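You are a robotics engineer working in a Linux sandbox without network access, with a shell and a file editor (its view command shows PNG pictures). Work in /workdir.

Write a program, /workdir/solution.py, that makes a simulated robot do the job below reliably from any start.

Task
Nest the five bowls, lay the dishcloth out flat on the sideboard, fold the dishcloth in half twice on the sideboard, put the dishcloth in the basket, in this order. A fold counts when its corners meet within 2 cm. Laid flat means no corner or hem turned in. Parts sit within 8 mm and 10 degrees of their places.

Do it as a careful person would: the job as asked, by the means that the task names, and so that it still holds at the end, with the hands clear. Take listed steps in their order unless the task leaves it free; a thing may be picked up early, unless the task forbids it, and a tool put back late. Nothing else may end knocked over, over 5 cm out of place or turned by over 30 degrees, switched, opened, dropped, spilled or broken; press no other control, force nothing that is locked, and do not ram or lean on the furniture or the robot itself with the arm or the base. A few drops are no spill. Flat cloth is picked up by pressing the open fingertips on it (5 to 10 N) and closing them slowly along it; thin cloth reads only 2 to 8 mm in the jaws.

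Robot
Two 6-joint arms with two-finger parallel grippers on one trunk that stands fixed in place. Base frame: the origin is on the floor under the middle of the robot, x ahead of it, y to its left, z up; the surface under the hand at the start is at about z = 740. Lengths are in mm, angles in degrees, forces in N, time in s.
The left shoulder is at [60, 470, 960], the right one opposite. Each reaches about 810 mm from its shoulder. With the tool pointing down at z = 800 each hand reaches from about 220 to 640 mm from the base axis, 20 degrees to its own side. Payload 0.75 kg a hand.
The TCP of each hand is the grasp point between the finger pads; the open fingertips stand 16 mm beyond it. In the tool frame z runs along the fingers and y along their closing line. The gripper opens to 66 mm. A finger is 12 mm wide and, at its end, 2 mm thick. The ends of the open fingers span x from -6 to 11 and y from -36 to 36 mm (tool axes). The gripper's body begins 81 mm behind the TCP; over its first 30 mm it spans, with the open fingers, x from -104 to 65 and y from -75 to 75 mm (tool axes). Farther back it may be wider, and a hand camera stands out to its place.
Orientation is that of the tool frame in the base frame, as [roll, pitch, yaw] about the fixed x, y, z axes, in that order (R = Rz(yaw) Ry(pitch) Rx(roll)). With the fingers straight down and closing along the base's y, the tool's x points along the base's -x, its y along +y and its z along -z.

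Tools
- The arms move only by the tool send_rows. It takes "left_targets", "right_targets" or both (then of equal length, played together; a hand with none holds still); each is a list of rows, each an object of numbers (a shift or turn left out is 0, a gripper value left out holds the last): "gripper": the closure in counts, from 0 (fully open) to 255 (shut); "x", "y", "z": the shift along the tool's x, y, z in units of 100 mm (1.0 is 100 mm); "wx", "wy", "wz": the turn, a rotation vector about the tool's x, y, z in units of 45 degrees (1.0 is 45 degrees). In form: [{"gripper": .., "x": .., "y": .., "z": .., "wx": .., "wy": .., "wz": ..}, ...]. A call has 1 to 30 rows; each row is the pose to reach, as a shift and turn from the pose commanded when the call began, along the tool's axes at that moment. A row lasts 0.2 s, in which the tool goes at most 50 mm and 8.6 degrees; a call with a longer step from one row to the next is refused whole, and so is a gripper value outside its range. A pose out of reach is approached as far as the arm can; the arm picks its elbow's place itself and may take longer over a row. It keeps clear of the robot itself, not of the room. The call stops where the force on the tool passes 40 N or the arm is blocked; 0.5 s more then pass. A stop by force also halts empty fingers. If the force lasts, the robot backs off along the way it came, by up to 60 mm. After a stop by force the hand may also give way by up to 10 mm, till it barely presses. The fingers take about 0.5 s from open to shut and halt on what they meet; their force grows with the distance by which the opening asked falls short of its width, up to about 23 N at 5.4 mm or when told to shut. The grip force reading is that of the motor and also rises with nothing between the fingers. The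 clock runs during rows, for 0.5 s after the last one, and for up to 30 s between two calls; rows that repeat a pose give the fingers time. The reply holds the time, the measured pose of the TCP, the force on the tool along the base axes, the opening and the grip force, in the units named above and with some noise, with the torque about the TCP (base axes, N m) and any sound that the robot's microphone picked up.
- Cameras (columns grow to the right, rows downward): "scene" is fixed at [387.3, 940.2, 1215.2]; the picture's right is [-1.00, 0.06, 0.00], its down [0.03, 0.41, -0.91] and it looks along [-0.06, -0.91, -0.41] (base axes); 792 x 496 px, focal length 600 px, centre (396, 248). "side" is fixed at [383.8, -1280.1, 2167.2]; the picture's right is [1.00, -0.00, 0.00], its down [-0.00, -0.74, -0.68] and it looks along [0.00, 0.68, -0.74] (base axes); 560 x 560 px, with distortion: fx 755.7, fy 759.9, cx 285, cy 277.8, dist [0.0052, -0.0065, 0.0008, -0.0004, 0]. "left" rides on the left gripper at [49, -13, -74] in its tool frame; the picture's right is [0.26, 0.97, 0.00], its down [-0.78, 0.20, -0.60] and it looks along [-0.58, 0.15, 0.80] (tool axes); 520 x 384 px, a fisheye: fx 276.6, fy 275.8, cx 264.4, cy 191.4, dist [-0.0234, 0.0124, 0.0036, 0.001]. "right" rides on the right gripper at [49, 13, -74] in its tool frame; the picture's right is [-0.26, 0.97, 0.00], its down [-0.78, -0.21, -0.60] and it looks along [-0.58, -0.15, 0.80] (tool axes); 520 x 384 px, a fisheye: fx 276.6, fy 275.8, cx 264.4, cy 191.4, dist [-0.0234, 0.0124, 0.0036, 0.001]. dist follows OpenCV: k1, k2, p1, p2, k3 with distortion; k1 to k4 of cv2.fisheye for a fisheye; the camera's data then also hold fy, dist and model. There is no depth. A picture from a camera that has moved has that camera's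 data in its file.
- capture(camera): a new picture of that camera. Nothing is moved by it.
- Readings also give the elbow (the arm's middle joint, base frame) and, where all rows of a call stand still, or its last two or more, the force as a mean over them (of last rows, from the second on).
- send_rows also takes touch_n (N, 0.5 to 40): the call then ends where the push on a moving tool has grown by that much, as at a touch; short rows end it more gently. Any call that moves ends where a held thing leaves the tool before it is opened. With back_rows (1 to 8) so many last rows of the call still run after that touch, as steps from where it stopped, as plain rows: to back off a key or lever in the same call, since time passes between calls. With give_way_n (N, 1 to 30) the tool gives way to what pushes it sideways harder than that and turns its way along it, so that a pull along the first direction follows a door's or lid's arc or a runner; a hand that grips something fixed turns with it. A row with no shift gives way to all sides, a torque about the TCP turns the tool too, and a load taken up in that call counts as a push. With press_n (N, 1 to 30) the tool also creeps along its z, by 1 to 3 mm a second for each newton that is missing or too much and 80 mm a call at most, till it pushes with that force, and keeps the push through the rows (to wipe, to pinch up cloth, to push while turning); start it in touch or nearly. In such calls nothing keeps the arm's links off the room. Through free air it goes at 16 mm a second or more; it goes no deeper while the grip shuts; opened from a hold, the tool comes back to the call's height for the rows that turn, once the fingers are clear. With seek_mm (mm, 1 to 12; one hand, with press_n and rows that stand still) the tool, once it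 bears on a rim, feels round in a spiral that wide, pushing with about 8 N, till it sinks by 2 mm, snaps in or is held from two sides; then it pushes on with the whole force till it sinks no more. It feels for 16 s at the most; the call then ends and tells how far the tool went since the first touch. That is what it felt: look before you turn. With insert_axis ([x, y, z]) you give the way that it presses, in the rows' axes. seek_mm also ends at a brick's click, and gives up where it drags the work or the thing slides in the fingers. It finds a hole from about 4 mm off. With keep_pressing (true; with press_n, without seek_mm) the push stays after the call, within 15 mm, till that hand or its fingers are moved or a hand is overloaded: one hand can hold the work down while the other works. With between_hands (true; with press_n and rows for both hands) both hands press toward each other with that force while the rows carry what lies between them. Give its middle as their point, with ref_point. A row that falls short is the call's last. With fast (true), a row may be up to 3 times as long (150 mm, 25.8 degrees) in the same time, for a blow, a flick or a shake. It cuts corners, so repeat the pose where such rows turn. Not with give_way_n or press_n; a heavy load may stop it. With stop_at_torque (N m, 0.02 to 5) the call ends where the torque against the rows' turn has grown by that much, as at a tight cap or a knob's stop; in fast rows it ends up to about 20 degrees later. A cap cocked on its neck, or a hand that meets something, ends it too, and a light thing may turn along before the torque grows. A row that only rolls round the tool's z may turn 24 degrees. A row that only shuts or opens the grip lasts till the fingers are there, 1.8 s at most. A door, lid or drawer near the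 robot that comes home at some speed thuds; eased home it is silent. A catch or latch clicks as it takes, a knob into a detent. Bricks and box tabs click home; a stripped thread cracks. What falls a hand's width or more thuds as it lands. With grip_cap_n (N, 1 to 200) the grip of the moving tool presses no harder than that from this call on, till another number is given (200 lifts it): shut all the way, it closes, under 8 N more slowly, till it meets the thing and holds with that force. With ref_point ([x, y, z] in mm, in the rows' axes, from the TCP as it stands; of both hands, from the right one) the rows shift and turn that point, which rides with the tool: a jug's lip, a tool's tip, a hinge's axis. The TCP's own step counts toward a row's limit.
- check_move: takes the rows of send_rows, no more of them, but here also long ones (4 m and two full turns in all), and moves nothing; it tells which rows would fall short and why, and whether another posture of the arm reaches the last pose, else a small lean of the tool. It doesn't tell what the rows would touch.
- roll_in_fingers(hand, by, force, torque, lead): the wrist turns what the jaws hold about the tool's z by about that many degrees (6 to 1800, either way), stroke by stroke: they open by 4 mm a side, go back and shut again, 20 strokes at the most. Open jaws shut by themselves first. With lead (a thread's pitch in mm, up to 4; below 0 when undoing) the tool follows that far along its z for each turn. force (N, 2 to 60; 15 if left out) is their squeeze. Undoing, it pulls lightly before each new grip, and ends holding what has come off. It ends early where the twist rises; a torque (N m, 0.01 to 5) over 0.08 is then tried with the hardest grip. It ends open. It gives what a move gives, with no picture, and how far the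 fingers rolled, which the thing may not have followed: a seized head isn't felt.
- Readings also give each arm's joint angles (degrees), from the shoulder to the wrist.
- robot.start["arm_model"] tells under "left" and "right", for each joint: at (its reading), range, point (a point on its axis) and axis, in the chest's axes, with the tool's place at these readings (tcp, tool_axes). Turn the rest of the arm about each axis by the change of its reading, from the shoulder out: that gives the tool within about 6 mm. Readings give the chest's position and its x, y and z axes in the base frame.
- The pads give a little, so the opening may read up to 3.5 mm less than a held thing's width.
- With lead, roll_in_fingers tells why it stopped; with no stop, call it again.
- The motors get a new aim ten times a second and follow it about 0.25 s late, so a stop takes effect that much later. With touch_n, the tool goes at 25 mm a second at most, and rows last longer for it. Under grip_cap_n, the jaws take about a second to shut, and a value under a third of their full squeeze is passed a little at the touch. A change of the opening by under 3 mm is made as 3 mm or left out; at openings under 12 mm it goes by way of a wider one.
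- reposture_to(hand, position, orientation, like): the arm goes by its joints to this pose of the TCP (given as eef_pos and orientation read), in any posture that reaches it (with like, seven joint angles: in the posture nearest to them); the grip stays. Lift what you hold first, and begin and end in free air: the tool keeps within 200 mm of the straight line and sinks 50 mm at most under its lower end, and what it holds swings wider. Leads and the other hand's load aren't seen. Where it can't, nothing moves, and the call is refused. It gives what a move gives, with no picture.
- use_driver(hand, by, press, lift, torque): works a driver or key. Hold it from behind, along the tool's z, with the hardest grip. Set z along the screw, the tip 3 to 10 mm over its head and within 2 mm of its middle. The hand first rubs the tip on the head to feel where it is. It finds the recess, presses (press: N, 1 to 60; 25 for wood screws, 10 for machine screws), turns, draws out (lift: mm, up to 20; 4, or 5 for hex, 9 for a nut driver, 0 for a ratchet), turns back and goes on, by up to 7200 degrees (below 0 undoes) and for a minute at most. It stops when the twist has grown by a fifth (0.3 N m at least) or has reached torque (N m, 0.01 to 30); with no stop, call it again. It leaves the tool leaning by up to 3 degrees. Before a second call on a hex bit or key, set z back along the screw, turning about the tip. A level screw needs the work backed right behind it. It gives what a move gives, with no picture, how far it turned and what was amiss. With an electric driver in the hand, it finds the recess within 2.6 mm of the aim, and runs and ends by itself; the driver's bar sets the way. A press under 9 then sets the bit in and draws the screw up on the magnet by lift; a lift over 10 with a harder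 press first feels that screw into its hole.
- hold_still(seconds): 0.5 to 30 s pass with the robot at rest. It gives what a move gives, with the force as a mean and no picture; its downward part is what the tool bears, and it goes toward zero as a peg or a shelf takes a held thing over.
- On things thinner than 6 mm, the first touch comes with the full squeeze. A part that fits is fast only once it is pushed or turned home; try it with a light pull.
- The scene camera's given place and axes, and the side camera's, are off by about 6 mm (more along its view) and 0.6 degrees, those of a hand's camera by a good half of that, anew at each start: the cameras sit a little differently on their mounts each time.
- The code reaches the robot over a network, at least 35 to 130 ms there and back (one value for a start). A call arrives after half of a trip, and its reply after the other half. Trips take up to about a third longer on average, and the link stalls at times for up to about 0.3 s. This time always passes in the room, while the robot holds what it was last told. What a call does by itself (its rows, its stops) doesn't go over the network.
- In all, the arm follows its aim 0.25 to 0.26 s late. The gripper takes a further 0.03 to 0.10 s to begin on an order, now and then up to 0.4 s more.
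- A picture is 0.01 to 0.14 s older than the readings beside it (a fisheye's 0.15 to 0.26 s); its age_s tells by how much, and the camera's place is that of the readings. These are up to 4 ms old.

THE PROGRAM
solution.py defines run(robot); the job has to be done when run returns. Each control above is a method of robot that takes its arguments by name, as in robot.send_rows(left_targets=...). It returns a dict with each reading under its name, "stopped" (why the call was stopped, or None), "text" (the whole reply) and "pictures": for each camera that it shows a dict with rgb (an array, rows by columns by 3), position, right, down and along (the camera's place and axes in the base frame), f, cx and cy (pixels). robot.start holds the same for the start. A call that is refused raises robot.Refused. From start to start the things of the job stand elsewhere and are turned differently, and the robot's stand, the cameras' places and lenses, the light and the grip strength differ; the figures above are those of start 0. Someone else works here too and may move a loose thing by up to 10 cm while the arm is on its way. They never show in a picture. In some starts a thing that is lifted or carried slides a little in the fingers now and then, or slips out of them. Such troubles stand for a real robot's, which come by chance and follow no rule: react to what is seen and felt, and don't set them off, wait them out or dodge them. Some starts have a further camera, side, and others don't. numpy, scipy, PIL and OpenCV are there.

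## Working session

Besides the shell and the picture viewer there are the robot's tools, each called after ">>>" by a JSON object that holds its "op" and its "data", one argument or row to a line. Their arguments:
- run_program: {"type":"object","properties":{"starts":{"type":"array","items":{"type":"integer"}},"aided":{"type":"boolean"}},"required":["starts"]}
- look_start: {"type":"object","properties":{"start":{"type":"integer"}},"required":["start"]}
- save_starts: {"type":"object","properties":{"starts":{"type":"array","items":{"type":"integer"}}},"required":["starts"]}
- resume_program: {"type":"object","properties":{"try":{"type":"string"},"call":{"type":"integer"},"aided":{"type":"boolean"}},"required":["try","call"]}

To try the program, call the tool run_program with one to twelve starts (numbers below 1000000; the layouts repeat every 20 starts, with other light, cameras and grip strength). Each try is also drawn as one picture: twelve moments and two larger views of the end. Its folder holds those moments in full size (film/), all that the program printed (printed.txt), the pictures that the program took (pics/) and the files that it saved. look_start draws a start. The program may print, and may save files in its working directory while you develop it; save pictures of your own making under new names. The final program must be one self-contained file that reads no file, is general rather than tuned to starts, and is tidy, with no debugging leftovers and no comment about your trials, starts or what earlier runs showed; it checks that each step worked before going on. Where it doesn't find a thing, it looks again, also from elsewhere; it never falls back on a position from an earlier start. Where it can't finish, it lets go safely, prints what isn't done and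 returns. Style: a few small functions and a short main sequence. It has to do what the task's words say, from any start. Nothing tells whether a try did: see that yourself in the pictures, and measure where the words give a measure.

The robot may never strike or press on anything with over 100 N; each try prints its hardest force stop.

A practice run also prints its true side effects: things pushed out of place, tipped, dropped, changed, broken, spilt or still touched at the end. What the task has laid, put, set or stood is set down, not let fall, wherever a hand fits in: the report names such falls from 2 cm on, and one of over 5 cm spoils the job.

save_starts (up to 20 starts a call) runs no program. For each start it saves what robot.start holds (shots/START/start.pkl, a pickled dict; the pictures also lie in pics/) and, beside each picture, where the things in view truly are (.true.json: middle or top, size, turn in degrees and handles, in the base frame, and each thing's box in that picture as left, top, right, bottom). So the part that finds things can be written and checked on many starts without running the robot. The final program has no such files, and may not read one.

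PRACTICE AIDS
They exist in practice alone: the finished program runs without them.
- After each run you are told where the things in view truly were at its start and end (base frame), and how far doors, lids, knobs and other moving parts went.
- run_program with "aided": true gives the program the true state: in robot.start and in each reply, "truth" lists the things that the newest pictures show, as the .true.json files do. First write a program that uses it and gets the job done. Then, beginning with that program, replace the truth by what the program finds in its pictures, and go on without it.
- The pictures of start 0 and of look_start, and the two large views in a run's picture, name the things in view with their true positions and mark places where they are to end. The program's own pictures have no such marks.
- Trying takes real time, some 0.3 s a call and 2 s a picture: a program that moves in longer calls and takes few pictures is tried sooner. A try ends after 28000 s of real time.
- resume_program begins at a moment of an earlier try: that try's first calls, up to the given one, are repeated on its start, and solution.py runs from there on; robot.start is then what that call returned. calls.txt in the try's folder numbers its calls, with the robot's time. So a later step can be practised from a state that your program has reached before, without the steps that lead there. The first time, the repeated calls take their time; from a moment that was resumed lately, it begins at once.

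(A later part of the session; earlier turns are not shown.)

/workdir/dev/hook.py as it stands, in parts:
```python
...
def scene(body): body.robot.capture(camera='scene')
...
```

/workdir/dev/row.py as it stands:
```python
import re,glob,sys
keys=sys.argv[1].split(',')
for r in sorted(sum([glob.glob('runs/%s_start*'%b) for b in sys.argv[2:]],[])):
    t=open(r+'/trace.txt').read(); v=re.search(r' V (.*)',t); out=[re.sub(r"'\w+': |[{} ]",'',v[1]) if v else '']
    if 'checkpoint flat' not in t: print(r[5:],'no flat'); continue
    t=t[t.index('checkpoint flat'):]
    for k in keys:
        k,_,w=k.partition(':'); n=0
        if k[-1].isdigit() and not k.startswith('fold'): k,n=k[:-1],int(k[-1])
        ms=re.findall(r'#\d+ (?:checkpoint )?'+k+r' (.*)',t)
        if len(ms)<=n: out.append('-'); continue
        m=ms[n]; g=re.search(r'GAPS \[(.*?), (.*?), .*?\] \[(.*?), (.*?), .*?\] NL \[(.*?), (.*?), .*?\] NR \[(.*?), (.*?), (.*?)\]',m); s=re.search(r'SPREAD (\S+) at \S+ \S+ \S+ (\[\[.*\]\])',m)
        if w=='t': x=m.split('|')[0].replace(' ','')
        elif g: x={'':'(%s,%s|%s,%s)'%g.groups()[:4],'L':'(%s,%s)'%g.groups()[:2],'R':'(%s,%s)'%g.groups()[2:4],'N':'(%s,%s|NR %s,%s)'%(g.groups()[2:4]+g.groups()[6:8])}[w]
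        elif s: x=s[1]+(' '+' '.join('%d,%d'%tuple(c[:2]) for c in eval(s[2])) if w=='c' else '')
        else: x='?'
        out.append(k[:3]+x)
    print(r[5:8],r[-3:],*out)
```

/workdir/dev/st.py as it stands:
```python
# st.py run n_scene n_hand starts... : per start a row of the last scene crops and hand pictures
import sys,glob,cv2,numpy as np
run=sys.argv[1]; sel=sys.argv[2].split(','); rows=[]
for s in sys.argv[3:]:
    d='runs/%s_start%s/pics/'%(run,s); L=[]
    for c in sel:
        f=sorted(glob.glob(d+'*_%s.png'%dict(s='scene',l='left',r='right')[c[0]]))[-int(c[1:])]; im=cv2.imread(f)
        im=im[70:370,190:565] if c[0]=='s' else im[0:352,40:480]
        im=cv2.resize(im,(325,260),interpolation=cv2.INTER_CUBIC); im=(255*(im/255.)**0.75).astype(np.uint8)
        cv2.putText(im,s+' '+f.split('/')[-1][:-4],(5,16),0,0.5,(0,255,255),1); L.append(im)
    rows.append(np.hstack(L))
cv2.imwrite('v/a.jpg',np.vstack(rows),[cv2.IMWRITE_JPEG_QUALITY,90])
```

>>> {"op": "run_program", "data": {
  "starts": [128,129,130,131,132,133,134,135,136,137,138,139],
  "aided": true
}}

```text
start 128: the program ran to its end; ended at 529 s after 366 calls; force stops 1, the hardest at 40 N; side effects: none; picture: runs/097_start128/film.png
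truly, at the start (base frame, mm): blue prep bowl middle [350.0, 206.0, 765.0], turned -69.0 degrees; green prep bowl middle [558.0, 355.0, 763.0], turned -92.0 degrees; yellow prep bowl middle [393.0, 367.0, 761.0], turned -106.0 degrees; orange prep bowl middle [503.0, 128.0, 759.0], turned -60.0 degrees; red prep bowl middle [480.0, 223.0, 757.0], turned -98.0 degrees; dishcloth middle [417.0, -28.0, 753.0], its own corners [[337.0, 77.0, 741.0], [332.0, -116.0, 741.0], [520.0, -131.0, 751.0], [513.0, 60.0, 741.0]], 40% lying open; sideboard top [448.0, -30.0, 740.0], turned 90.0 degrees; cloth basket top [440.0, -355.0, 744.0], turned -90.0 degrees; basket middle [440.0, -355.0, 762.0], turned -90.0 degrees
truly, at the end (base frame, mm): blue prep bowl middle [350.0, 318.0, 765.0], turned -68.0 degrees; green prep bowl middle [352.0, 319.0, 767.0], turned -79.0 degrees; yellow prep bowl middle [350.0, 322.0, 769.0], turned -108.0 degrees; orange prep bowl middle [351.0, 323.0, 771.0], turned -98.0 degrees; red prep bowl middle [352.0, 321.0, 773.0], turned -92.0 degrees; dishcloth middle [405.0, -31.0, 750.0], its own corners [[506.0, 16.0, 754.0], [430.0, 54.0, 743.0], [436.0, 48.0, 741.0], [506.0, -17.0, 761.0]], 27% lying open; sideboard top [448.0, -30.0, 740.0], turned 90.0 degrees; cloth basket top [439.0, -357.0, 744.0], turned -90.0 degrees; basket middle [439.0, -357.0, 762.0], turned -90.0 degrees
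Not done: an arm was stopped on its way.

start 129: the program ran to its end; ended at 541 s after 366 calls; force stops 0; side effects: none; picture: runs/097_start129/film.png
truly, at the start (base frame, mm): blue prep bowl middle [341.0, 278.0, 765.0], turned -96.0 degrees; green prep bowl middle [551.0, 367.0, 763.0], turned -95.0 degrees; yellow prep bowl middle [439.0, 359.0, 761.0], turned -89.0 degrees; orange prep bowl middle [472.0, 264.0, 759.0], turned -90.0 degrees; red prep bowl middle [559.0, 148.0, 757.0], turned -79.0 degrees; dishcloth middle [417.0, -28.0, 753.0], its own corners [[337.0, 77.0, 741.0], [332.0, -116.0, 741.0], [520.0, -131.0, 751.0], [513.0, 60.0, 741.0]], 40% lying open; sideboard top [448.0, -30.0, 740.0], turned 90.0 degrees; cloth basket top [440.0, -355.0, 744.0], turned -90.0 degrees; basket middle [440.0, -355.0, 762.0], turned -90.0 degrees
truly, at the end (base frame, mm): blue prep bowl middle [341.0, 318.0, 765.0], turned -95.0 degrees; green prep bowl middle [343.0, 317.0, 767.0], turned -80.0 degrees; yellow prep bowl middle [346.0, 316.0, 769.0], turned -87.0 degrees; orange prep bowl middle [346.0, 320.0, 771.0], turned -86.0 degrees; red prep bowl middle [343.0, 318.0, 773.0], turned -171.0 degrees; dishcloth middle [435.0, -367.0, 749.0], its own corners [[500.0, -256.0, 745.0], [470.0, -293.0, 745.0], [521.0, -321.0, 745.0], [502.0, -265.0, 748.0]], 31% lying open; sideboard top [448.0, -30.0, 740.0], turned 90.0 degrees; cloth basket top [440.0, -355.0, 744.0], turned -90.0 degrees; basket middle [440.0, -355.0, 762.0], turned -90.0 degrees

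start 130: the program ran to its end; ended at 531 s after 381 calls; force stops 0; side effects: none; picture: runs/097_start130/film.png
truly, at the start (base frame, mm): blue prep bowl middle [324.0, 262.0, 765.0], turned -92.0 degrees; green prep bowl middle [546.0, 371.0, 763.0], turned -88.0 degrees; yellow prep bowl middle [426.0, 379.0, 761.0], turned -89.0 degrees; orange prep bowl middle [589.0, 123.0, 759.0], turned -88.0 degrees; red prep bowl middle [532.0, 273.0, 757.0], turned -73.0 degrees; dishcloth middle [417.0, -28.0, 753.0], its own corners [[337.0, 77.0, 741.0], [332.0, -116.0, 741.0], [520.0, -131.0, 751.0], [513.0, 60.0, 741.0]], 40% lying open; sideboard top [448.0, -30.0, 740.0], turned 90.0 degrees; cloth basket top [440.0, -355.0, 744.0], turned -90.0 degrees; basket middle [440.0, -355.0, 762.0], turned -90.0 degrees
truly, at the end (base frame, mm): blue prep bowl middle [324.0, 317.0, 765.0], turned -91.0 degrees; green prep bowl middle [323.0, 319.0, 767.0], turned -51.0 degrees; yellow prep bowl middle [321.0, 323.0, 769.0], turned -92.0 degrees; orange prep bowl middle [324.0, 321.0, 771.0], turned -141.0 degrees; red prep bowl middle [323.0, 323.0, 773.0], turned -73.0 degrees; dishcloth middle [433.0, -363.0, 750.0], its own corners [[489.0, -253.0, 754.0], [482.0, -288.0, 747.0], [496.0, -286.0, 745.0], [499.0, -274.0, 746.0]], 28% lying open; sideboard top [448.0, -30.0, 740.0], turned 90.0 degrees; cloth basket top [440.0, -355.0, 744.0], turned -90.0 degrees; basket middle [440.0, -355.0, 762.0], turned -90.0 degrees

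start 131: the program ran to its end; ended at 485 s after 340 calls; force stops 0; side effects: dish cloth is still touched; picture: runs/097_start131/film.png
truly, at the start (base frame, mm): blue prep bowl middle [356.0, 245.0, 765.0], turned -89.0 degrees; green prep bowl middle [555.0, 349.0, 763.0], turned -82.0 degrees; yellow prep bowl middle [326.0, 363.0, 761.0], turned -91.0 degrees; orange prep bowl middle [484.0, 244.0, 759.0], turned -91.0 degrees; red prep bowl middle [562.0, 166.0, 757.0], turned -91.0 degrees; dishcloth middle [417.0, -27.0, 753.0], its own corners [[337.0, 77.0, 741.0], [332.0, -116.0, 741.0], [520.0, -131.0, 751.0], [513.0, 61.0, 741.0]], 40% lying open; sideboard top [448.0, -30.0, 740.0], turned 90.0 degrees; cloth basket top [440.0, -355.0, 744.0], turned -90.0 degrees; basket middle [440.0, -355.0, 762.0], turned -90.0 degrees
truly, at the end (base frame, mm): blue prep bowl middle [356.0, 317.0, 765.0], turned -88.0 degrees; green prep bowl middle [356.0, 318.0, 767.0], turned -69.0 degrees; yellow prep bowl middle [357.0, 322.0, 769.0], turned -94.0 degrees; orange prep bowl middle [357.0, 320.0, 771.0], turned -89.0 degrees; red prep bowl middle [357.0, 318.0, 773.0], turned -165.0 degrees; dishcloth middle [399.0, -3.0, 752.0], its own corners [[462.0, 75.0, 758.0], [407.0, 90.0, 741.0], [459.0, 64.0, 740.0], [460.0, 79.0, 761.0]], 25% lying open; sideboard top [448.0, -30.0, 740.0], turned 90.0 degrees; cloth basket top [440.0, -355.0, 744.0], turned -90.0 degrees; basket middle [440.0, -355.0, 762.0], turned -90.0 degrees
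Not done: an arm was stopped on its way.

start 132: the program ran to its end; ended at 440 s after 316 calls; force stops 0; side effects: dish cloth is still touched; picture: runs/097_start132/film.png
truly, at the start (base frame, mm): blue prep bowl middle [343.0, 242.0, 765.0], turned -107.0 degrees; green prep bowl middle [566.0, 363.0, 763.0], turned -101.0 degrees; yellow prep bowl middle [401.0, 369.0, 761.0], turned -70.0 degrees; orange prep bowl middle [475.0, 144.0, 759.0], turned -56.0 degrees; red prep bowl middle [582.0, 176.0, 757.0], turned -100.0 degrees; dishcloth middle [417.0, -28.0, 753.0], its own corners [[337.0, 77.0, 741.0], [332.0, -116.0, 741.0], [520.0, -131.0, 751.0], [513.0, 60.0, 741.0]], 40% lying open; sideboard top [448.0, -30.0, 740.0], turned 90.0 degrees; cloth basket top [440.0, -355.0, 744.0], turned -90.0 degrees; basket middle [440.0, -355.0, 762.0], turned -90.0 degrees
truly, at the end (base frame, mm): blue prep bowl middle [344.0, 320.0, 765.0], turned -107.0 degrees; green prep bowl middle [343.0, 319.0, 767.0], turned -90.0 degrees; yellow prep bowl middle [344.0, 323.0, 769.0], turned -68.0 degrees; orange prep bowl middle [344.0, 320.0, 771.0], turned -84.0 degrees; red prep bowl middle [346.0, 324.0, 773.0], turned -41.0 degrees; dishcloth middle [401.0, -1.0, 748.0], its own corners [[456.0, 54.0, 795.0], [435.0, 67.0, 741.0], [481.0, 34.0, 741.0], [457.0, 52.0, 796.0]], 29% lying open; sideboard top [448.0, -30.0, 740.0], turned 90.0 degrees; cloth basket top [440.0, -355.0, 744.0], turned -90.0 degrees; adobo leaflet middle [529.0, 188.0, 544.0], turned -90.0 degrees; basket middle [440.0, -355.0, 762.0], turned -90.0 degrees
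Not done: an arm was stopped on its way.

start 133: the program ran to its end; ended at 515 s after 356 calls; force stops 0; side effects: none; picture: runs/097_start133/film.png
truly, at the start (base frame, mm): blue prep bowl middle [351.0, 196.0, 765.0], turned -73.0 degrees; green prep bowl middle [561.0, 363.0, 763.0], turned -86.0 degrees; yellow prep bowl middle [393.0, 359.0, 761.0], turned -106.0 degrees; orange prep bowl middle [473.0, 212.0, 759.0], turned -88.0 degrees; red prep bowl middle [583.0, 139.0, 757.0], turned -56.0 degrees; dishcloth middle [417.0, -28.0, 753.0], its own corners [[337.0, 77.0, 741.0], [332.0, -116.0, 741.0], [520.0, -131.0, 751.0], [513.0, 60.0, 741.0]], 40% lying open; sideboard top [448.0, -30.0, 740.0], turned 90.0 degrees; cloth basket top [440.0, -355.0, 744.0], turned -90.0 degrees; basket middle [440.0, -355.0, 762.0], turned -90.0 degrees
truly, at the end (base frame, mm): blue prep bowl middle [352.0, 319.0, 765.0], turned -75.0 degrees; green prep bowl middle [355.0, 319.0, 767.0], turned -73.0 degrees; yellow prep bowl middle [356.0, 323.0, 769.0], turned -113.0 degrees; orange prep bowl middle [354.0, 320.0, 771.0], turned -92.0 degrees; red prep bowl middle [355.0, 324.0, 773.0], turned -24.0 degrees; dishcloth middle [440.0, -364.0, 751.0], its own corners [[514.0, -260.0, 745.0], [476.0, -288.0, 746.0], [507.0, -300.0, 745.0], [521.0, -282.0, 746.0]], 30% lying open; sideboard top [448.0, -30.0, 740.0], turned 90.0 degrees; cloth basket top [440.0, -355.0, 744.0], turned -90.0 degrees; basket middle [440.0, -355.0, 762.0], turned -90.0 degrees

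start 134: the program ran to its end; ended at 537 s after 358 calls; force stops 0; side effects: none; picture: runs/097_start134/film.png
truly, at the start (base frame, mm): blue prep bowl middle [333.0, 201.0, 765.0], turned -99.0 degrees; green prep bowl middle [572.0, 354.0, 763.0], turned -90.0 degrees; yellow prep bowl middle [464.0, 382.0, 761.0], turned -90.0 degrees; orange prep bowl middle [504.0, 167.0, 759.0], turned -80.0 degrees; red prep bowl middle [545.0, 250.0, 757.0], turned -77.0 degrees; dishcloth middle [417.0, -27.0, 753.0], its own corners [[337.0, 77.0, 741.0], [332.0, -116.0, 741.0], [520.0, -131.0, 751.0], [513.0, 61.0, 741.0]], 40% lying open; sideboard top [448.0, -30.0, 740.0], turned 90.0 degrees; cloth basket top [440.0, -355.0, 744.0], turned -90.0 degrees; basket middle [440.0, -355.0, 762.0], turned -90.0 degrees
truly, at the end (base frame, mm): blue prep bowl middle [333.0, 319.0, 765.0], turned -100.0 degrees; green prep bowl middle [334.0, 320.0, 767.0], turned -66.0 degrees; yellow prep bowl middle [334.0, 324.0, 769.0], turned -90.0 degrees; orange prep bowl middle [332.0, 321.0, 771.0], turned -113.0 degrees; red prep bowl middle [333.0, 324.0, 773.0], turned -52.0 degrees; dishcloth middle [444.0, -354.0, 750.0], its own corners [[519.0, -283.0, 747.0], [517.0, -289.0, 747.0], [517.0, -286.0, 745.0], [520.0, -277.0, 748.0]], 26% lying open; sideboard top [448.0, -30.0, 740.0], turned 90.0 degrees; cloth basket top [440.0, -355.0, 744.0], turned -90.0 degrees; basket middle [440.0, -355.0, 762.0], turned -90.0 degrees

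start 135: the program ran to its end; ended at 550 s after 370 calls; force stops 0; side effects: none; picture: runs/097_start135/film.png
truly, at the start (base frame, mm): blue prep bowl middle [358.0, 226.0, 765.0], turned -93.0 degrees; green prep bowl middle [552.0, 358.0, 763.0], turned -93.0 degrees; yellow prep bowl middle [417.0, 358.0, 761.0], turned -78.0 degrees; orange prep bowl middle [481.0, 238.0, 759.0], turned -82.0 degrees; red prep bowl middle [537.0, 131.0, 757.0], turned -105.0 degrees; dishcloth middle [417.0, -28.0, 753.0], its own corners [[337.0, 77.0, 741.0], [332.0, -116.0, 741.0], [520.0, -131.0, 751.0], [513.0, 60.0, 741.0]], 40% lying open; sideboard top [448.0, -30.0, 740.0], turned 90.0 degrees; cloth basket top [440.0, -355.0, 744.0], turned -90.0 degrees; basket middle [440.0, -355.0, 762.0], turned -90.0 degrees
truly, at the end (base frame, mm): blue prep bowl middle [357.0, 320.0, 765.0], turned -96.0 degrees; green prep bowl middle [359.0, 324.0, 767.0], turned -97.0 degrees; yellow prep bowl middle [361.0, 325.0, 769.0], turned -89.0 degrees; orange prep bowl middle [359.0, 323.0, 771.0], turned -86.0 degrees; red prep bowl middle [358.0, 321.0, 773.0], turned -164.0 degrees; dishcloth middle [433.0, -361.0, 750.0], its own corners [[486.0, -257.0, 745.0], [484.0, -287.0, 746.0], [500.0, -283.0, 745.0], [501.0, -268.0, 747.0]], 28% lying open; sideboard top [448.0, -30.0, 740.0], turned 90.0 degrees; cloth basket top [440.0, -355.0, 744.0], turned -90.0 degrees; basket middle [440.0, -355.0, 762.0], turned -90.0 degrees

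start 136: the program ran to its end; ended at 467 s after 336 calls; force stops 0; side effects: none; picture: runs/097_start136/film.png
truly, at the start (base frame, mm): blue prep bowl middle [324.0, 319.0, 765.0], turned -90.0 degrees; green prep bowl middle [577.0, 352.0, 763.0], turned -91.0 degrees; yellow prep bowl middle [469.0, 342.0, 761.0], turned -87.0 degrees; orange prep bowl middle [527.0, 145.0, 759.0], turned -78.0 degrees; red prep bowl middle [474.0, 245.0, 757.0], turned -107.0 degrees; dishcloth middle [417.0, -27.0, 753.0], its own corners [[337.0, 77.0, 741.0], [332.0, -116.0, 741.0], [520.0, -131.0, 751.0], [513.0, 61.0, 741.0]], 40% lying open; sideboard top [448.0, -30.0, 740.0], turned 90.0 degrees; cloth basket top [440.0, -355.0, 744.0], turned -90.0 degrees; basket middle [440.0, -355.0, 762.0], turned -90.0 degrees
truly, at the end (base frame, mm): blue prep bowl middle [325.0, 322.0, 765.0], turned -90.0 degrees; green prep bowl middle [322.0, 320.0, 767.0], turned -164.0 degrees; yellow prep bowl middle [321.0, 324.0, 769.0], turned -88.0 degrees; orange prep bowl middle [324.0, 324.0, 771.0], turned -133.0 degrees; red prep bowl middle [322.0, 321.0, 773.0], turned -97.0 degrees; dishcloth middle [388.0, 2.0, 747.0], its own corners [[434.0, 107.0, 741.0], [435.0, 82.0, 741.0], [485.0, 40.0, 741.0], [431.0, 105.0, 743.0]], 29% lying open; sideboard top [448.0, -30.0, 740.0], turned 90.0 degrees; cloth basket top [440.0, -355.0, 744.0], turned -90.0 degrees; basket middle [440.0, -355.0, 762.0], turned -90.0 degrees
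Not done: a fold did not come out even.

start 137: the program ran to its end; ended at 489 s after 334 calls; force stops 0; side effects: none; picture: runs/097_start137/film.png
truly, at the start (base frame, mm): blue prep bowl middle [339.0, 253.0, 765.0], turned -93.0 degrees; green prep bowl middle [581.0, 360.0, 763.0], turned -88.0 degrees; yellow prep bowl middle [468.0, 363.0, 761.0], turned -84.0 degrees; orange prep bowl middle [554.0, 143.0, 759.0], turned -82.0 degrees; red prep bowl middle [483.0, 228.0, 757.0], turned -91.0 degrees; dishcloth middle [417.0, -28.0, 753.0], its own corners [[337.0, 77.0, 741.0], [332.0, -116.0, 741.0], [520.0, -131.0, 751.0], [513.0, 60.0, 741.0]], 40% lying open; sideboard top [448.0, -30.0, 740.0], turned 90.0 degrees; cloth basket top [440.0, -355.0, 744.0], turned -90.0 degrees; basket middle [440.0, -355.0, 762.0], turned -90.0 degrees
truly, at the end (base frame, mm): blue prep bowl middle [339.0, 322.0, 765.0], turned -93.0 degrees; green prep bowl middle [340.0, 322.0, 767.0], turned -62.0 degrees; yellow prep bowl middle [341.0, 326.0, 769.0], turned -88.0 degrees; orange prep bowl middle [344.0, 325.0, 771.0], turned -135.0 degrees; red prep bowl middle [341.0, 324.0, 773.0], turned -109.0 degrees; dishcloth middle [412.0, 13.0, 747.0], its own corners [[461.0, 118.0, 741.0], [454.0, 96.0, 741.0], [510.0, 48.0, 741.0], [462.0, 116.0, 743.0]], 29% lying open; sideboard top [448.0, -30.0, 740.0], turned 90.0 degrees; cloth basket top [440.0, -355.0, 744.0], turned -90.0 degrees; basket middle [440.0, -355.0, 762.0], turned -90.0 degrees
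Not done: a fold did not come out even.

start 138: the program ran to its end; ended at 551 s after 372 calls; force stops 0; side effects: none; picture: runs/097_start138/film.png
truly, at the start (base frame, mm): blue prep bowl middle [361.0, 168.0, 765.0], turned -100.0 degrees; green prep bowl middle [542.0, 362.0, 763.0], turned -95.0 degrees; yellow prep bowl middle [396.0, 384.0, 761.0], turned -90.0 degrees; orange prep bowl middle [585.0, 124.0, 759.0], turned -90.0 degrees; red prep bowl middle [557.0, 233.0, 757.0], turned -62.0 degrees; dishcloth middle [417.0, -27.0, 753.0], its own corners [[337.0, 77.0, 741.0], [332.0, -116.0, 741.0], [520.0, -131.0, 751.0], [513.0, 61.0, 741.0]], 40% lying open; sideboard top [448.0, -30.0, 740.0], turned 90.0 degrees; cloth basket top [440.0, -355.0, 744.0], turned -90.0 degrees; basket middle [440.0, -355.0, 762.0], turned -90.0 degrees
truly, at the end (base frame, mm): blue prep bowl middle [362.0, 316.0, 765.0], turned -101.0 degrees; green prep bowl middle [365.0, 313.0, 767.0], turned -105.0 degrees; yellow prep bowl middle [365.0, 317.0, 769.0], turned -85.0 degrees; orange prep bowl middle [360.0, 316.0, 771.0], turned -165.0 degrees; red prep bowl middle [361.0, 318.0, 773.0], turned -70.0 degrees; dishcloth middle [438.0, -346.0, 751.0], its own corners [[489.0, -250.0, 783.0], [467.0, -266.0, 747.0], [489.0, -262.0, 745.0], [503.0, -253.0, 766.0]], 28% lying open; sideboard top [448.0, -30.0, 740.0], turned 90.0 degrees; cloth basket top [440.0, -355.0, 744.0], turned -90.0 degrees; basket middle [440.0, -355.0, 762.0], turned -90.0 degrees

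start 139: the program ran to its end; ended at 527 s after 387 calls; force stops 0; side effects: none; picture: runs/097_start139/film.png
truly, at the start (base frame, mm): blue prep bowl middle [338.0, 182.0, 765.0], turned -87.0 degrees; green prep bowl middle [546.0, 363.0, 763.0], turned -88.0 degrees; yellow prep bowl middle [428.0, 353.0, 761.0], turned -83.0 degrees; orange prep bowl middle [547.0, 136.0, 759.0], turned -61.0 degrees; red prep bowl middle [499.0, 254.0, 757.0], turned -76.0 degrees; dishcloth middle [417.0, -28.0, 753.0], its own corners [[337.0, 77.0, 741.0], [332.0, -116.0, 741.0], [520.0, -131.0, 751.0], [513.0, 60.0, 741.0]], 40% lying open; sideboard top [448.0, -30.0, 740.0], turned 90.0 degrees; cloth basket top [440.0, -355.0, 744.0], turned -90.0 degrees; basket middle [440.0, -355.0, 762.0], turned -90.0 degrees
truly, at the end (base frame, mm): blue prep bowl middle [338.0, 319.0, 765.0], turned -86.0 degrees; green prep bowl middle [339.0, 319.0, 767.0], turned -70.0 degrees; yellow prep bowl middle [338.0, 322.0, 769.0], turned -81.0 degrees; orange prep bowl middle [338.0, 318.0, 771.0], turned -118.0 degrees; red prep bowl middle [339.0, 320.0, 773.0], turned -96.0 degrees; dishcloth middle [437.0, -353.0, 750.0], its own corners [[505.0, -252.0, 765.0], [486.0, -281.0, 746.0], [505.0, -283.0, 745.0], [510.0, -270.0, 749.0]], 30% lying open; sideboard top [448.0, -30.0, 740.0], turned 90.0 degrees; cloth basket top [440.0, -355.0, 744.0], turned -90.0 degrees; basket middle [440.0, -355.0, 762.0], turned -90.0 degrees
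```

```bash
cd /workdir; python3 dev/row.py fold1,raised:L,in:L,top:t,way:t,way1:t,mid:t,way2:t,way3:t,turn:N 097 | sed 's/\[\([0-9]*\)\.\([0-9]*\)\.\]/h\2/g' | cut -c1-330; python3 dev/st.py 097 s2,s1,l1 128 130 134 135 139
```

```text
097 128 320 fol(3,-6|1,3) rai(1,-6) in(-3,-5) toph320[0,-19,0][467,201,1] wayh320[2,-17,0][469,204,1] wayh319[9,-16,0][456,173,1] midh320[12,-13,0][450,136,1] wayh320[5,-3,0][450,102,1] wayh319[6,-6,0][442,65,1] tur(6,-7|NR 432,55)
097 129 312 fol(2,-3|2,-1) rai(-1,-4) in(-3,-3) toph311[4,-29,0][484,186,1] wayh310[5,-27,0][489,188,1] wayh311[14,-29,-1][476,195,2] midh310[27,-57,0][466,161,1] wayh311[30,-58,0][464,121,1] wayh311[31,-49,0][458,81,1] tur(53,-42|NR 436,78)
097 130 304 fol(2,-4|1,0) rai(-1,-3) in(-2,-5) toph304[2,-1,2][474,154,1] wayh303[2,0,2][488,152,1] wayh304[1,-1,2][486,155,1] midh303[4,-8,3][480,164,1] wayh303[10,-20,0][477,122,1] wayh304[11,-14,0][479,72,1] tur(15,-10|NR 473,72)
097 131 294 fol(1,-1|4,2) rai(1,-2) in(-1,-3) toph295[4,2,1][481,170,1] wayh295[3,2,1][480,171,1] wayh295[2,3,1][472,172,1] midh295[15,-31,0][459,172,1] wayh294[31,-45,0][441,154,1] wayh292[44,-53,0][424,130,1] tur(51,-29|NR 410,89)
097 132 320 fol(2,2|7,4) rai(1,-1) in(1,-2) toph321[16,-14,1][462,188,1] wayh320[18,-11,0][477,185,1] wayh319[23,-24,0][469,164,1] midh320[28,-51,0][457,143,1] wayh319[30,-43,0][451,107,1] wayh318[32,-46,0][447,72,1] tur(45,-33|NR 436,66)
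097 133 312 fol(0,-2|2,1) rai(0,-6) in(-2,-5) toph311[2,-2,1][475,170,1] wayh310[2,-2,1][480,175,1] wayh310[1,-3,1][471,174,1] midh310[13,-31,0][457,163,1] wayh309[16,-32,0][453,128,1] wayh309[19,-30,0][446,91,1] tur(32,-16|NR 428,84)
097 134 304 fol(0,-2|1,0) rai(0,-4) in(-1,-5) toph305[2,-2,1][480,149,1] wayh304[1,-2,2][498,137,1] wayh305[1,-2,2][498,137,1] midh304[1,-3,1][498,137,1] wayh303[3,-3,0][494,125,1] wayh302[3,-3,-1][487,80,2] tur(4,-2|NR 487,78)
097 135 294 fol(11,-2|2,-7) rai(12,-9) in(8,-4) toph295[3,-7,2][487,156,1] wayh294[3,-7,2][497,150,1] wayh294[2,-7,2][497,150,1] midh293[4,-7,0][495,152,1] wayh292[8,-2,-1][484,149,2] wayh292[14,-6,-1][480,114,2] tur(20,-5|NR 461,96)
097 136 320 fol(2,-1|1,2) rai(-3,-2) in(-5,-1) toph319[6,-32,0][468,221,1] wayh319[10,-25,0][482,224,2] wayh318[19,-40,0][472,192,1] midh319[25,-53,0][465,152,1] wayh318[28,-51,0][455,125,1] wayh317[29,-48,0][453,77,1] tur(48,-43|NR 436,81)
097 137 312 fol(-1,-1|1,2) rai(-2,-3) in(-4,-3) toph312[2,-36,0][478,199,1] wayh312[5,-28,0][506,206,1] wayh313[13,-27,0][494,193,1] midh313[22,-57,0][487,164,1] wayh312[26,-51,0][481,135,1] wayh313[28,-54,0][479,90,1] tur(51,-50|NR 457,90)
097 138 304 fol(0,-2|1,1) rai(0,-5) in(-2,-5) toph304[1,-1,1][466,168,1] wayh304[1,-2,2][476,161,1] wayh304[1,-1,2][469,161,1] midh304[2,-6,0][462,164,1] wayh304[10,-17,0][457,128,1] wayh303[13,-14,0][453,84,1] tur(21,-8|NR 436,81)
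097 139 294 fol(1,-2|3,1) rai(-1,-3) in(-2,-5) toph295[2,0,2][472,151,1] wayh294[3,0,2][470,157,1] wayh293[3,-1,2][470,157,1] midh293[3,-2,1][470,158,1] wayh293[8,-14,0][465,129,1] wayh292[12,-14,-1][461,85,2] tur(18,-10|NR 453,71)
```

View /workdir/v/a.jpg

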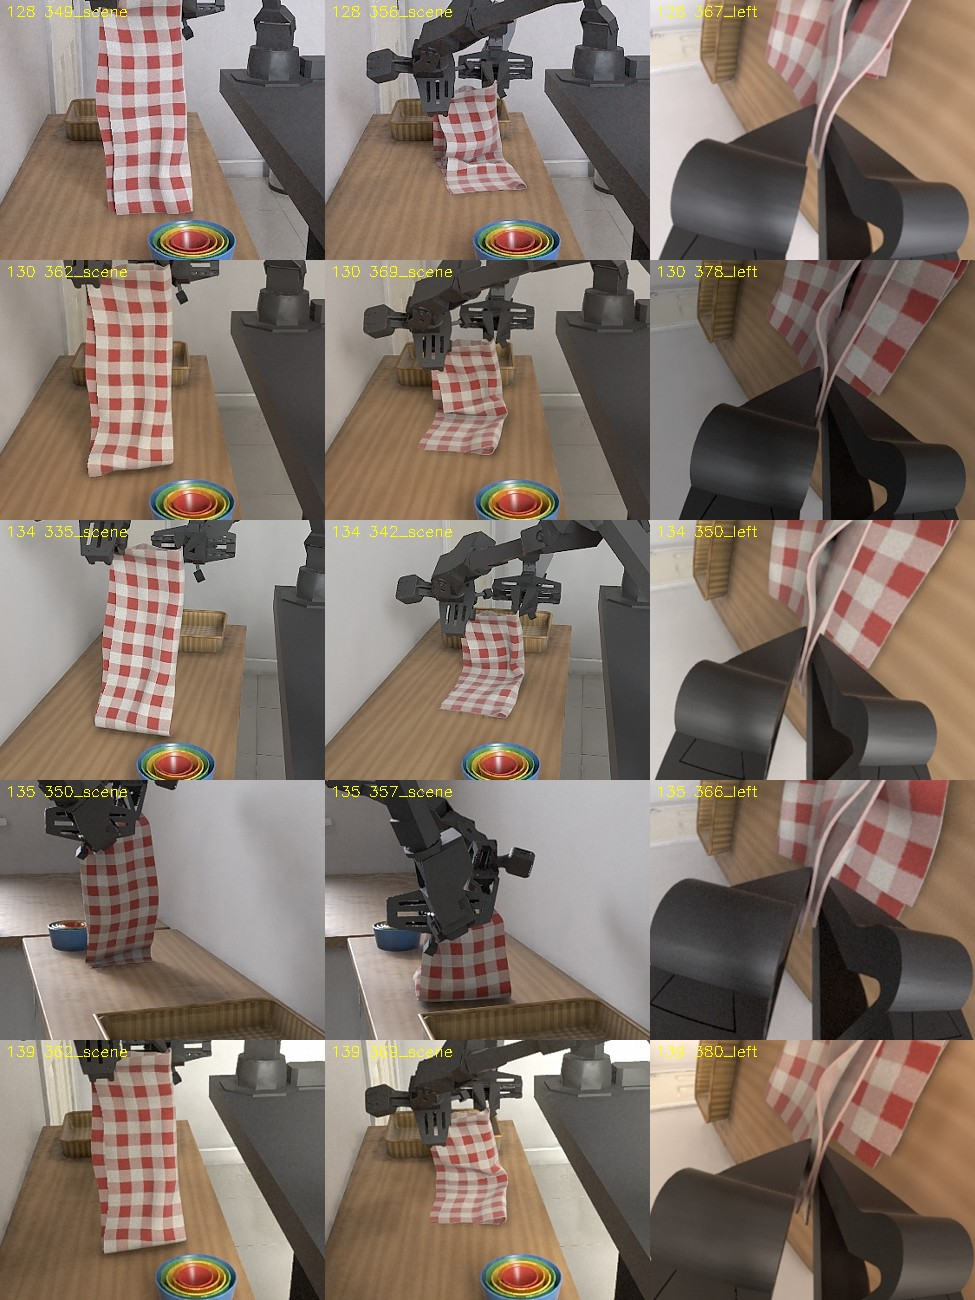

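```bash
cd /workdir; python3 dev/row.py fold1,raised:L,in:L,spread:L,hang1,turn:N 096 094 092| cut -c1-200;  python3 dev/row.py fold1,in:L,spread:L,hang1,turn:N 089 090 091| cut -c1-200; grep -h " in [0-9]" runs/097*/trace.txt | cut -c1-90
```

```text
092 124 0 fol(3,-3|2,3) rai(-10,-1) in(-8,-2) spr(-10,-1) han(-9,-2|9,-26) tur(18,-11|NR 433,104)
092 125 0 fol(2,1|3,4) rai(-13,3) in(-10,2) spr(-14,5) han(-15,3|13,-28) tur(40,-25|NR 424,110)
092 126 1 fol(2,-1|2,1) rai(-1,-5) in(-5,-5) spr(-7,-2) han(-6,-1|4,-31) tur(15,-3|NR 446,104)
092 127 1 fol(1,1|8,5) rai(-6,-1) in(-9,-1) spr(-12,2) han(-10,1|16,-36) tur(40,-19|NR 418,103)
092 130 1 fol(1,-1|1,2) rai(-33,-10) in(-25,-20) spr(-30,-11) han(-19,-37|-43,-17) tur?
092 131 1 fol(3,2|4,5) rai(-7,0) in(-6,1) spr(-10,2) han(-7,2|15,-27) tur(29,-15|NR 445,107)
092 136 0 fol? - - - - -
092 138 1 fol(0,3|5,6) rai(-6,2) in(-5,0) spr(-7,2) han(-5,2|13,-23) tur(18,-12|NR 469,119)
092 140 0 fol(1,1|-1,5) rai(-1,1) in(2,-2) spr(3,-5) han(3,-7|36,-20) tur(33,-15|NR 476,105)
092 141 0 fol(3,-1|1,2) rai(-12,0) in(-11,-1) spr(-14,2) han(-14,1|29,-10) tur(46,-28|NR 413,133)
092 144 0 fol(6,-7|1,1) rai(-7,-3) in(-6,-3) spr(-7,0) han(-5,0|5,-21) tur(21,-17|NR 420,110)
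092 146 1 fol? - - - - -
094 120 0,-3 - - - - - -
094 121 1,-3 - - - - - -
094 122 0,-3 fol(1,-2|2,0) rai(1,-5) in(0,-6) spr(-1,-6) han(-2,-7|2,-8) tur(3,-3|NR 461,116)
094 123 1,-3 - - - - - -
094 124 0,10 - - - - - -
094 125 1,10 - - - - - -
094 126 0,-3 - - - - - -
094 127 1,-3 - - - - - -
094 128 0,-3 - - - - - -
094 129 1,-3 - - - - - -
094 130 0,10 - - - - - -
094 131 1,10 - - - - - -
096 120 0,7,5 fol(0,-3|1,0) rai(1,-6) in(-1,-5) spr(-1,-5) han(-3,-6|5,-21) tur(27,-17|NR 446,109)
096 121 0,-3,5 fol(-3,-5|1,-3) rai(-2,-8) in(-5,-6) spr(-6,-6) han(-6,-6|13,-21) tur(38,-18|NR 411,114)
096 122 0,-13,5 fol(-3,-8|1,-6) rai(4,-10) in(-5,-2) spr(-7,-2) han(-7,-3|20,-21) tur(31,-11|NR 440,115)
096 123 0,7,6 fol(1,-2|2,0) rai(10,-7) in(1,-8) - - -
096 124 0,-3,6 fol(-3,-6|0,0) rai(12,-6) in(-3,-10) - - -
096 125 0,-13,6 fol(2,-10|0,-7) rai(10,-13) in(8,-16) - - -
096 126 1,7,5 fol(1,-3|4,3) rai(0,-4) in(-1,-6) spr(-2,-5) han(-3,-5|5,-15) tur(18,-7|NR 447,114)
096 127 1,-3,5 fol(-1,-5|4,-2) rai(0,-7) in(-3,-4) spr(-5,-4) han(-5,-4|14,-26) tur(32,-13|NR 421,109)
096 128 1,-13,5 fol(9,-11|8,-9) rai(5,-9) in(1,-8) spr(2,-8) han(3,-8|13,-10) tur(13,2|NR 482,116)
096 129 1,7,6 fol(0,-3|6,2) rai(10,-6) in(18,-6) - - -
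096 130 1,-3,6 fol(-1,-3|9,0) rai(-9,-13) in(-11,-30) spr(-7,-41) han? tur?
096 131 1,-13,6 fol(-1,-9|1,-5) rai(9,-14) in(34,-8) - - -
089 124 147,4,('hang','turn','hover','low','OUTLINE') fol(2,-7|-1,6) in(6,29) spr(-7,20) han(-8,15|-2,-31) tur(-3,1|NR 522,53)
089 125 154,4,('hang','turn','hover','low','OUTLINE') fol(4,-5|-2,-5) in(1,-8) spr(-3,-9) han(-3,-9|-14,-30) tur(0,4|NR 433,108)
089 126 140,0,('hang','turn','hover','low','OUTLINE') fol(10,-7|2,0) in(2,-14) spr(3,-17) han(3,-13|-24,-30) tur(1,-13|NR 422,115)
089 127 147,0,('hang','turn','hover','low','OUTLINE') fol(0,0|1,2) in(3,-7) spr(0,-6) han(1,-5|-6,-22) tur(-1,-4|NR 446,114)
089 128 154,0,('hang','turn','hover','low','OUTLINE') fol(0,1|1,2) in(2,-10) spr(0,-12) han(0,-11|-18,-23) tur(2,-8|NR 417,111)
089 129 140,4,('hang','turn','hover','low','OUTLINE') fol(1,2|1,3) in(2,-5) spr(-2,-5) han(-2,-5|-1,-11) tur(4,-9|NR 419,124)
089 130 147,4,('hang','turn','hover','low','OUTLINE') fol(5,3|23,4) in(5,-6) spr(-1,-10) han(0,-10|13,-29) tur(19,0|NR 461,116)
089 131 154,4,('hang','turn','hover','low','OUTLINE') fol(1,0|-1,4) in(2,-12) spr(-5,-12) han(-2,-11|-4,-7) tur(0,-11|NR 416,119)
089 132 140,0,('hang','turn','hover','low','OUTLINE') fol(2,0|1,2) in(1,-14) spr(-4,-13) han(-3,-10|-27,-24) tur(-21,5|NR 449,114)
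089 133 147,0,('hang','turn','hover','low','OUTLINE') fol(0,1|2,2) in(1,-5) spr(-2,-6) han(-1,-6|-6,-21) tur(2,-4|NR 455,110)
089 134 154,0,('hang','turn','hover','low','OUTLINE') fol(1,1|3,5) in(3,-1) spr(2,-3) han(3,-2|-10,-21) tur(0,-3|NR 488,117)
089 135 140,4,('hang','turn','hover','low','OUTLINE') fol(1,1|2,4) in(2,-6) spr(0,-5) han(1,-5|-14,-27) tur(0,-4|NR 460,114)
090 136 0,('hang','low','pinned','scooped','top'),20,5,35,40,0 fol(35,-9|-3,-5) in(5,-10) spr(9,-15) han(8,-14|-12,-45) tur(-3,10|NR 470,121)
090 137 1,('hang','low','pinned','scooped','top'),20,5,35,40,0 fol(3,-2|2,1) in(3,-23) spr(3,-17) han(3,-17|-52,3) tur(-25,5|NR 480,98)
090_start138 no flat
090 139 1,('hang','low','pinned','scooped','top'),12,4,45,40,22 fol(2,-1|2,3) in(1,14) spr(13,2) han(13,2|-29,26) tur(-40,29|NR 501,83)
090 140 0,('hang','low','pinned','scooped','top'),20,4,45,40,30 fol(1,-1|-8,0) - - - -
090 141 1,('hang','low','pinned','scooped','top'),20,4,45,40,30 fol(3,-3|2,1) - - - -
090 142 0,('hang','low','pinned','scooped','top'),20,5,35,40,0 fol(0,-1|1,0) in(3,-23) spr(0,-22) han(-21,-10|-10,-9) tur(-19,1|NR 431,130)
090 143 1,('hang','low','pinned','scooped','top'),20,5,35,40,0 fol(4,0|-3,-1) in(3,-20) spr(11,-23) han(10,-22|-54,-9) tur(-39,22|NR 489,87)
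090 144 0,('hang','low','pinned','scooped','top'),12,4,45,40,22 fol(3,-1|13,2) in(4,-12) spr(4,-13) han(5,-10|-8,-21) tur(2,-5|NR 452,105)
090 145 1,('hang','low','pinned','scooped','top'),12,4,45,40,22 fol(4,-2|1,3) in(5,-20) spr(10,-21) han(10,-20|-37,14) tur(-32,26|NR 509,64)
090 146 0,('hang','low','pinned','scooped','top'),20,4,45,40,30 fol(27,-1|1,0) in(4,-17) spr(-2,-16) han(-3,-15|-24,-21) tur(0,-8|NR 446,133)
090 147 1,('hang','low','pinned','scooped','top'),20,4,45,40,30 fol(3,1|-5,-1) in(7,-11) spr(17,-16) han(19,-15|-68,-1) tur(-68,57|NR 519,40)
091_start128 no flat
420 #290 in 2.4 [-1.   0.7 -5.2] [[4.0, 29.2], [0.9, 25.2]] | GAPS [-3, -5, 1] [2, 2, 1] N
404 #277 in 2.6 [-1.8  0.4 -7.3] [[22.2, 28.9], [17.1, 28.7]] | GAPS [-3, -3, 5] [2, -1, 2
422 #303 in 2.7 [-1.3  0.7 -4.3] [[20.5, 26.8], [17.3, 24.4]] | GAPS [-2, -5, 3] [2, 0, 2]
417 #290 in 2.5 [-2.7  0.4 -5.7] [[9.4, 32.0], [7.0, 31.3]] | GAPS [-1, -3, 3] [4, 2, 1] N
393 #276 in 2.6 [-1.1  0.2 -4.6] [[7.1, 29.1], [6.4, 29.9]] | GAPS [1, -2, 3] [7, 4, 1] NL
403 #278 in 2.6 [-1.2  0.1 -1.8] [[14.4, 29.0], [12.7, 24.7]] | GAPS [-2, -5, 0] [2, 0, 2]
422 #279 in 2.6 [-2.9 -0.3 -5.8] [[20.5, 27.7], [18.6, 25.0]] | GAPS [-1, -5, 2] [2, 0, 2]
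439 #295 in 2.3 [-2.4 -1.4 -4.2] [[7.7, 31.9], [16.1, 30.0]] | GAPS [8, -4, -3] [2, -6, 1]
395 #282 in 2.3 [-0.2 -1.2 -4.1] [[10.1, 27.7], [3.3, 28.3]] | GAPS [-5, -1, 5] [2, 2, 1] 
413 #280 in 2.5 [-1.6  1.2 -5.6] [[18.0, 27.3], [11.5, 27.4]] | GAPS [-4, -3, 6] [1, 2, 1]
429 #288 in 2.6 [-0.8  0.  -1.9] [[12.5, 27.5], [10.7, 23.2]] | GAPS [-2, -5, 0] [2, 1, 1]
414 #302 in 2.4 [-0.4 -0.3 -0.8] [[18.9, 27.6], [15.2, 25.8]] | GAPS [-2, -5, 4] [3, 2, 1]
```

```bash
cd /workdir; python3 dev/row.py in:t,spread:t,spread:L,hang1,turn:R 089 090 095 096 097 | grep -v " - - " | sed "s/('hang[^)]*)//" | cut -c1-170; python3 - <<'E'
import glob,cv2,numpy as np
rows=[]
for run,ss,k in (('089',(127,129,133,134,135),0),('095',(120,123,125,128,134),-1)):
    L=[]
    for s in ss:
        fs=sorted(glob.glob('/workdir/runs/%s_start%d/pics/*scene.png'%(run,s)))
        f=fs[2 if run=='089' else -1]; im=cv2.imread(f)[0:380,250:520]; im=(255*(im/255.)**0.75).astype(np.uint8)
        cv2.putText(im,run+' %d '%s+f[-13:-4],(5,16),0,0.5,(0,255,255),1); L.append(im)
    rows.append(np.hstack(L))
cv2.imwrite('/workdir/v/a.jpg',np.vstack(rows))
E
```

```text
089 124 147,4, in2.5[-1.1-0.4-1.2][[14.6,14.1],[22.2,45.0]] spr119 spr(-7,20) han(-8,15|-2,-31) tur(-3,1)
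089 125 154,4, in2.2[-4.1.3-1.5][[4.5,16.5],[5.1,5.9]] spr110 spr(-3,-9) han(-3,-9|-14,-30) tur(0,4)
089 126 140,0, in2.5[-0.3-1.30.1][[18.5,23.7],[22.5,2.8]] spr105 spr(3,-17) han(3,-13|-24,-30) tur(1,-13)
089 127 147,0, in2.5[1.8-2.10.5][[14.1,17.9],[12.1,10.5]] spr116 spr(0,-6) han(1,-5|-6,-22) tur(-1,-4)
089 128 154,0, in2.2[-0.2-1.52.][[13.0,18.2],[14.8,4.1]] spr107 spr(0,-12) han(0,-11|-18,-23) tur(2,-8)
089 129 140,4, in2.4[2.-0.20.3][[12.1,11.9],[12.2,5.5]] spr112 spr(-2,-5) han(-2,-5|-1,-11) tur(4,-9)
089 130 147,4, in2.4[2.3-1.5-0.3][[12.8,23.2],[17.0,12.3]] spr103 spr(-1,-10) han(0,-10|13,-29) tur(19,0)
089 131 154,4, in2.2[-1.4-0.6-1.6][[12.6,13.7],[8.3,1.8]] spr114 spr(-5,-12) han(-2,-11|-4,-7) tur(0,-11)
089 132 140,0, in2.2[1.9-2.20.1][[10.4,18.9],[7.3,3.5]] spr115 spr(-4,-13) han(-3,-10|-27,-24) tur(-21,5)
089 133 147,0, in2.3[-0.4-1.-0.1][[10.3,18.1],[10.4,11.7]] spr111 spr(-2,-6) han(-1,-6|-6,-21) tur(2,-4)
089 134 154,0, in2.3[-0.8-0.2-0.8][[14.0,20.9],[15.0,18.9]] spr116 spr(2,-3) han(3,-2|-10,-21) tur(0,-3)
089 135 140,4, in2.5[0.7-0.-0.8][[13.0,18.6],[11.7,12.1]] spr114 spr(0,-5) han(1,-5|-14,-27) tur(0,-4)
090 136 0,,20,5,35,40,0 in2.3[-1.0.20.2][[18.6,34.4],[27.4,14.8]] spr101 spr(9,-15) han(8,-14|-12,-45) tur(-3,10)
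090 137 1,,20,5,35,40,0 in2.351[[16.7,37.3],[11.2,7.3]] spr116 spr(3,-17) han(3,-17|-52,3) tur(-25,5)
090_start138 no flat
090 139 1,,12,4,45,40,22 in2.442[[-1.5,3.2],[14.5,7.6]] spr118 spr(13,2) han(13,2|-29,26) tur(-40,29)
090 142 0,,20,5,35,40,0 in1.7[-1.6-0.1-0.7][[12.2,17.1],[11.5,-11.4]] spr119 spr(0,-22) han(-21,-10|-10,-9) tur(-19,1)
090 143 1,,20,5,35,40,0 in2.153[[11.4,43.4],[13.2,8.2]] spr115 spr(11,-23) han(10,-22|-54,-9) tur(-39,22)
090 144 0,,12,4,45,40,22 in2.4[-0.50.4-0.6][[10.1,32.4],[12.2,15.6]] spr121 spr(4,-13) han(5,-10|-8,-21) tur(2,-5)
090 145 1,,12,4,45,40,22 in2.351[[16.3,41.5],[16.0,10.2]] spr123 spr(10,-21) han(10,-20|-37,14) tur(-32,26)
090 146 0,,20,4,45,40,30 in2.6[2.3-0.-0.4][[16.6,32.2],[14.0,12.6]] spr88 spr(-2,-16) han(-3,-15|-24,-21) tur(0,-8)
090 147 1,,20,4,45,40,30 in6.652[[20.0,35.5],[21.0,16.1]] spr114 spr(17,-16) han(19,-15|-68,-1) tur(-68,57)
095 120 0,9 in2.5[-2.80.2-4.7][[17.5,23.9],[12.4,23.7]] spr103 spr(-5,-3) han(-6,-4|15,-28) tur(30,-16)
095 121 1,9 in2.7[-1.-1.-3.7][[13.1,25.2],[11.7,24.1]] spr99 spr(-2,-3) han(-2,-4|13,-16) tur(25,-16)
095 123 1,7 in2.5[0.1-0.3-3.4][[13.6,29.0],[11.9,24.7]] spr103 spr(-3,-5) han(-3,-5|9,-18) tur(17,-4)
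095 124 0,9 in2.5[-2.0.6-3.5][[15.8,25.9],[11.1,23.6]] spr103 spr(-5,-4) han(-5,-5|10,-22) tur(17,-9)
095 125 1,9 in2.5[-2.7-1.5-5.3][[4.2,26.1],[2.3,24.8]] spr101 spr(-3,-2) han(-3,-3|15,-22) tur(39,-20)
095 126 0,7 in2.7[-1.50.2-4.3][[11.3,27.3],[9.1,23.7]] spr102 spr(-3,-5) han(-4,-6|6,-10) tur(9,-5)
095 127 1,7 in2.7[0.1-1.-3.][[11.5,23.0],[8.7,19.9]] spr100 spr(-3,-5) han(-4,-5|6,-21) tur(14,-9)
095 128 0,9 in2.5[-2.7-0.7-5.2][[13.6,26.0],[15.7,26.3]] spr96 spr(2,-3) han(1,-3|29,-29) tur(63,-34)
095 129 1,9 in2.6[-2.6-0.9-4.9][[18.4,27.3],[14.3,25.1]] spr100 spr(-6,-4) han(-6,-4|9,-15) tur(19,-8)
095 130 0,7 in2.4[-0.-1.60.6][[-9.5,18.8],[-11.9,18.9]] spr101 spr(-1,-3) han(0,-4|13,-25) tur(29,-17)
095 131 1,7 in3.2[-0.7-0.2-4.3][[18.9,6.8],[9.8,28.5]] spr101 spr(-10,15) han(-10,11|2,-13) tur(6,-2)
095 134 0,7 in2.6[0.3-0.9-5.][[14.7,29.3],[8.3,27.0]] spr104 spr(-7,-3) han(-7,-3|17,-34) tur(44,-30)
096 120 0,7,5 in2.4[0.30.6-5.5][[0.4,27.5],[-0.4,23.5]] spr107 spr(-1,-5) han(-3,-6|5,-21) tur(27,-17)
096 121 0,-3,5 in2.7[-2.-0.7-5.1][[11.9,28.9],[6.5,24.0]] spr103 spr(-6,-6) han(-6,-6|13,-21) tur(38,-18)
096 122 0,-13,5 in2.5[-0.8-0.6-4.1][[6.8,21.0],[1.5,19.0]] spr102 spr(-7,-2) han(-7,-3|20,-21) tur(31,-11)
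096 126 1,7,5 in2.7[-1.3-0.-4.4][[13.3,28.2],[11.4,24.7]] spr100 spr(-2,-5) han(-3,-5|5,-15) tur(18,-7)
096 127 1,-3,5 in2.5[-1.50.3-4.6][[3.2,20.8],[0.1,17.5]] spr99 spr(-5,-4) han(-5,-4|14,-26) tur(32,-13)
096 128 1,-13,5 in2.4[-0.60.1-2.5][[14.6,28.3],[16.5,21.7]] spr87 spr(2,-8) han(3,-8|13,-10) tur(13,2)
096 130 1,-3,6 in1.6[-2.20.9-3.1][[9.4,19.5],[14.6,-23.3]] spr95 spr(-7,-41) han? tur?
097 128 320 in2.4[-1.0.7-5.2][[4.0,29.2],[0.9,25.2]] spr104 spr(-3,-5) - tur(6,-7)
097 129 312 in2.6[-1.80.4-7.3][[22.2,28.9],[17.1,28.7]] spr104 spr(-5,-2) - tur(53,-42)
097 130 304 in2.7[-1.30.7-4.3][[20.5,26.8],[17.3,24.4]] spr103 spr(-4,-4) - tur(15,-10)
097 131 294 in2.5[-2.70.4-5.7][[9.4,32.0],[7.0,31.3]] spr101 spr(-3,-2) - tur(51,-29)
097 132 320 in2.6[-1.10.2-4.6][[7.1,29.1],[6.4,29.9]] spr103 spr(-1,-2) - tur(45,-33)
097 133 312 in2.6[-1.20.1-1.8][[14.4,29.0],[12.7,24.7]] spr99 spr(-3,-4) - tur(32,-16)
097 134 304 in2.6[-2.9-0.3-5.8][[20.5,27.7],[18.6,25.0]] spr102 spr(-2,-4) - tur(4,-2)
097 135 294 in2.3[-2.4-1.4-4.2][[7.7,31.9],[16.1,30.0]] spr98 spr(7,-4) - tur(20,-5)
097 136 320 in2.3[-0.2-1.2-4.1][[10.1,27.7],[3.3,28.3]] spr104 spr(-7,-1) - tur(48,-43)
097 137 312 in2.5[-1.61.2-5.6][[18.0,27.3],[11.5,27.4]] spr104 spr(-7,-2) - tur(51,-50)
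097 138 304 in2.6[-0.80.-1.9][[12.5,27.5],[10.7,23.2]] spr102 spr(-2,-5) - tur(21,-8)
097 139 294 in2.4[-0.4-0.3-0.8][[18.9,27.6],[15.2,25.8]] spr100 spr(-5,-5) - tur(18,-10)
```

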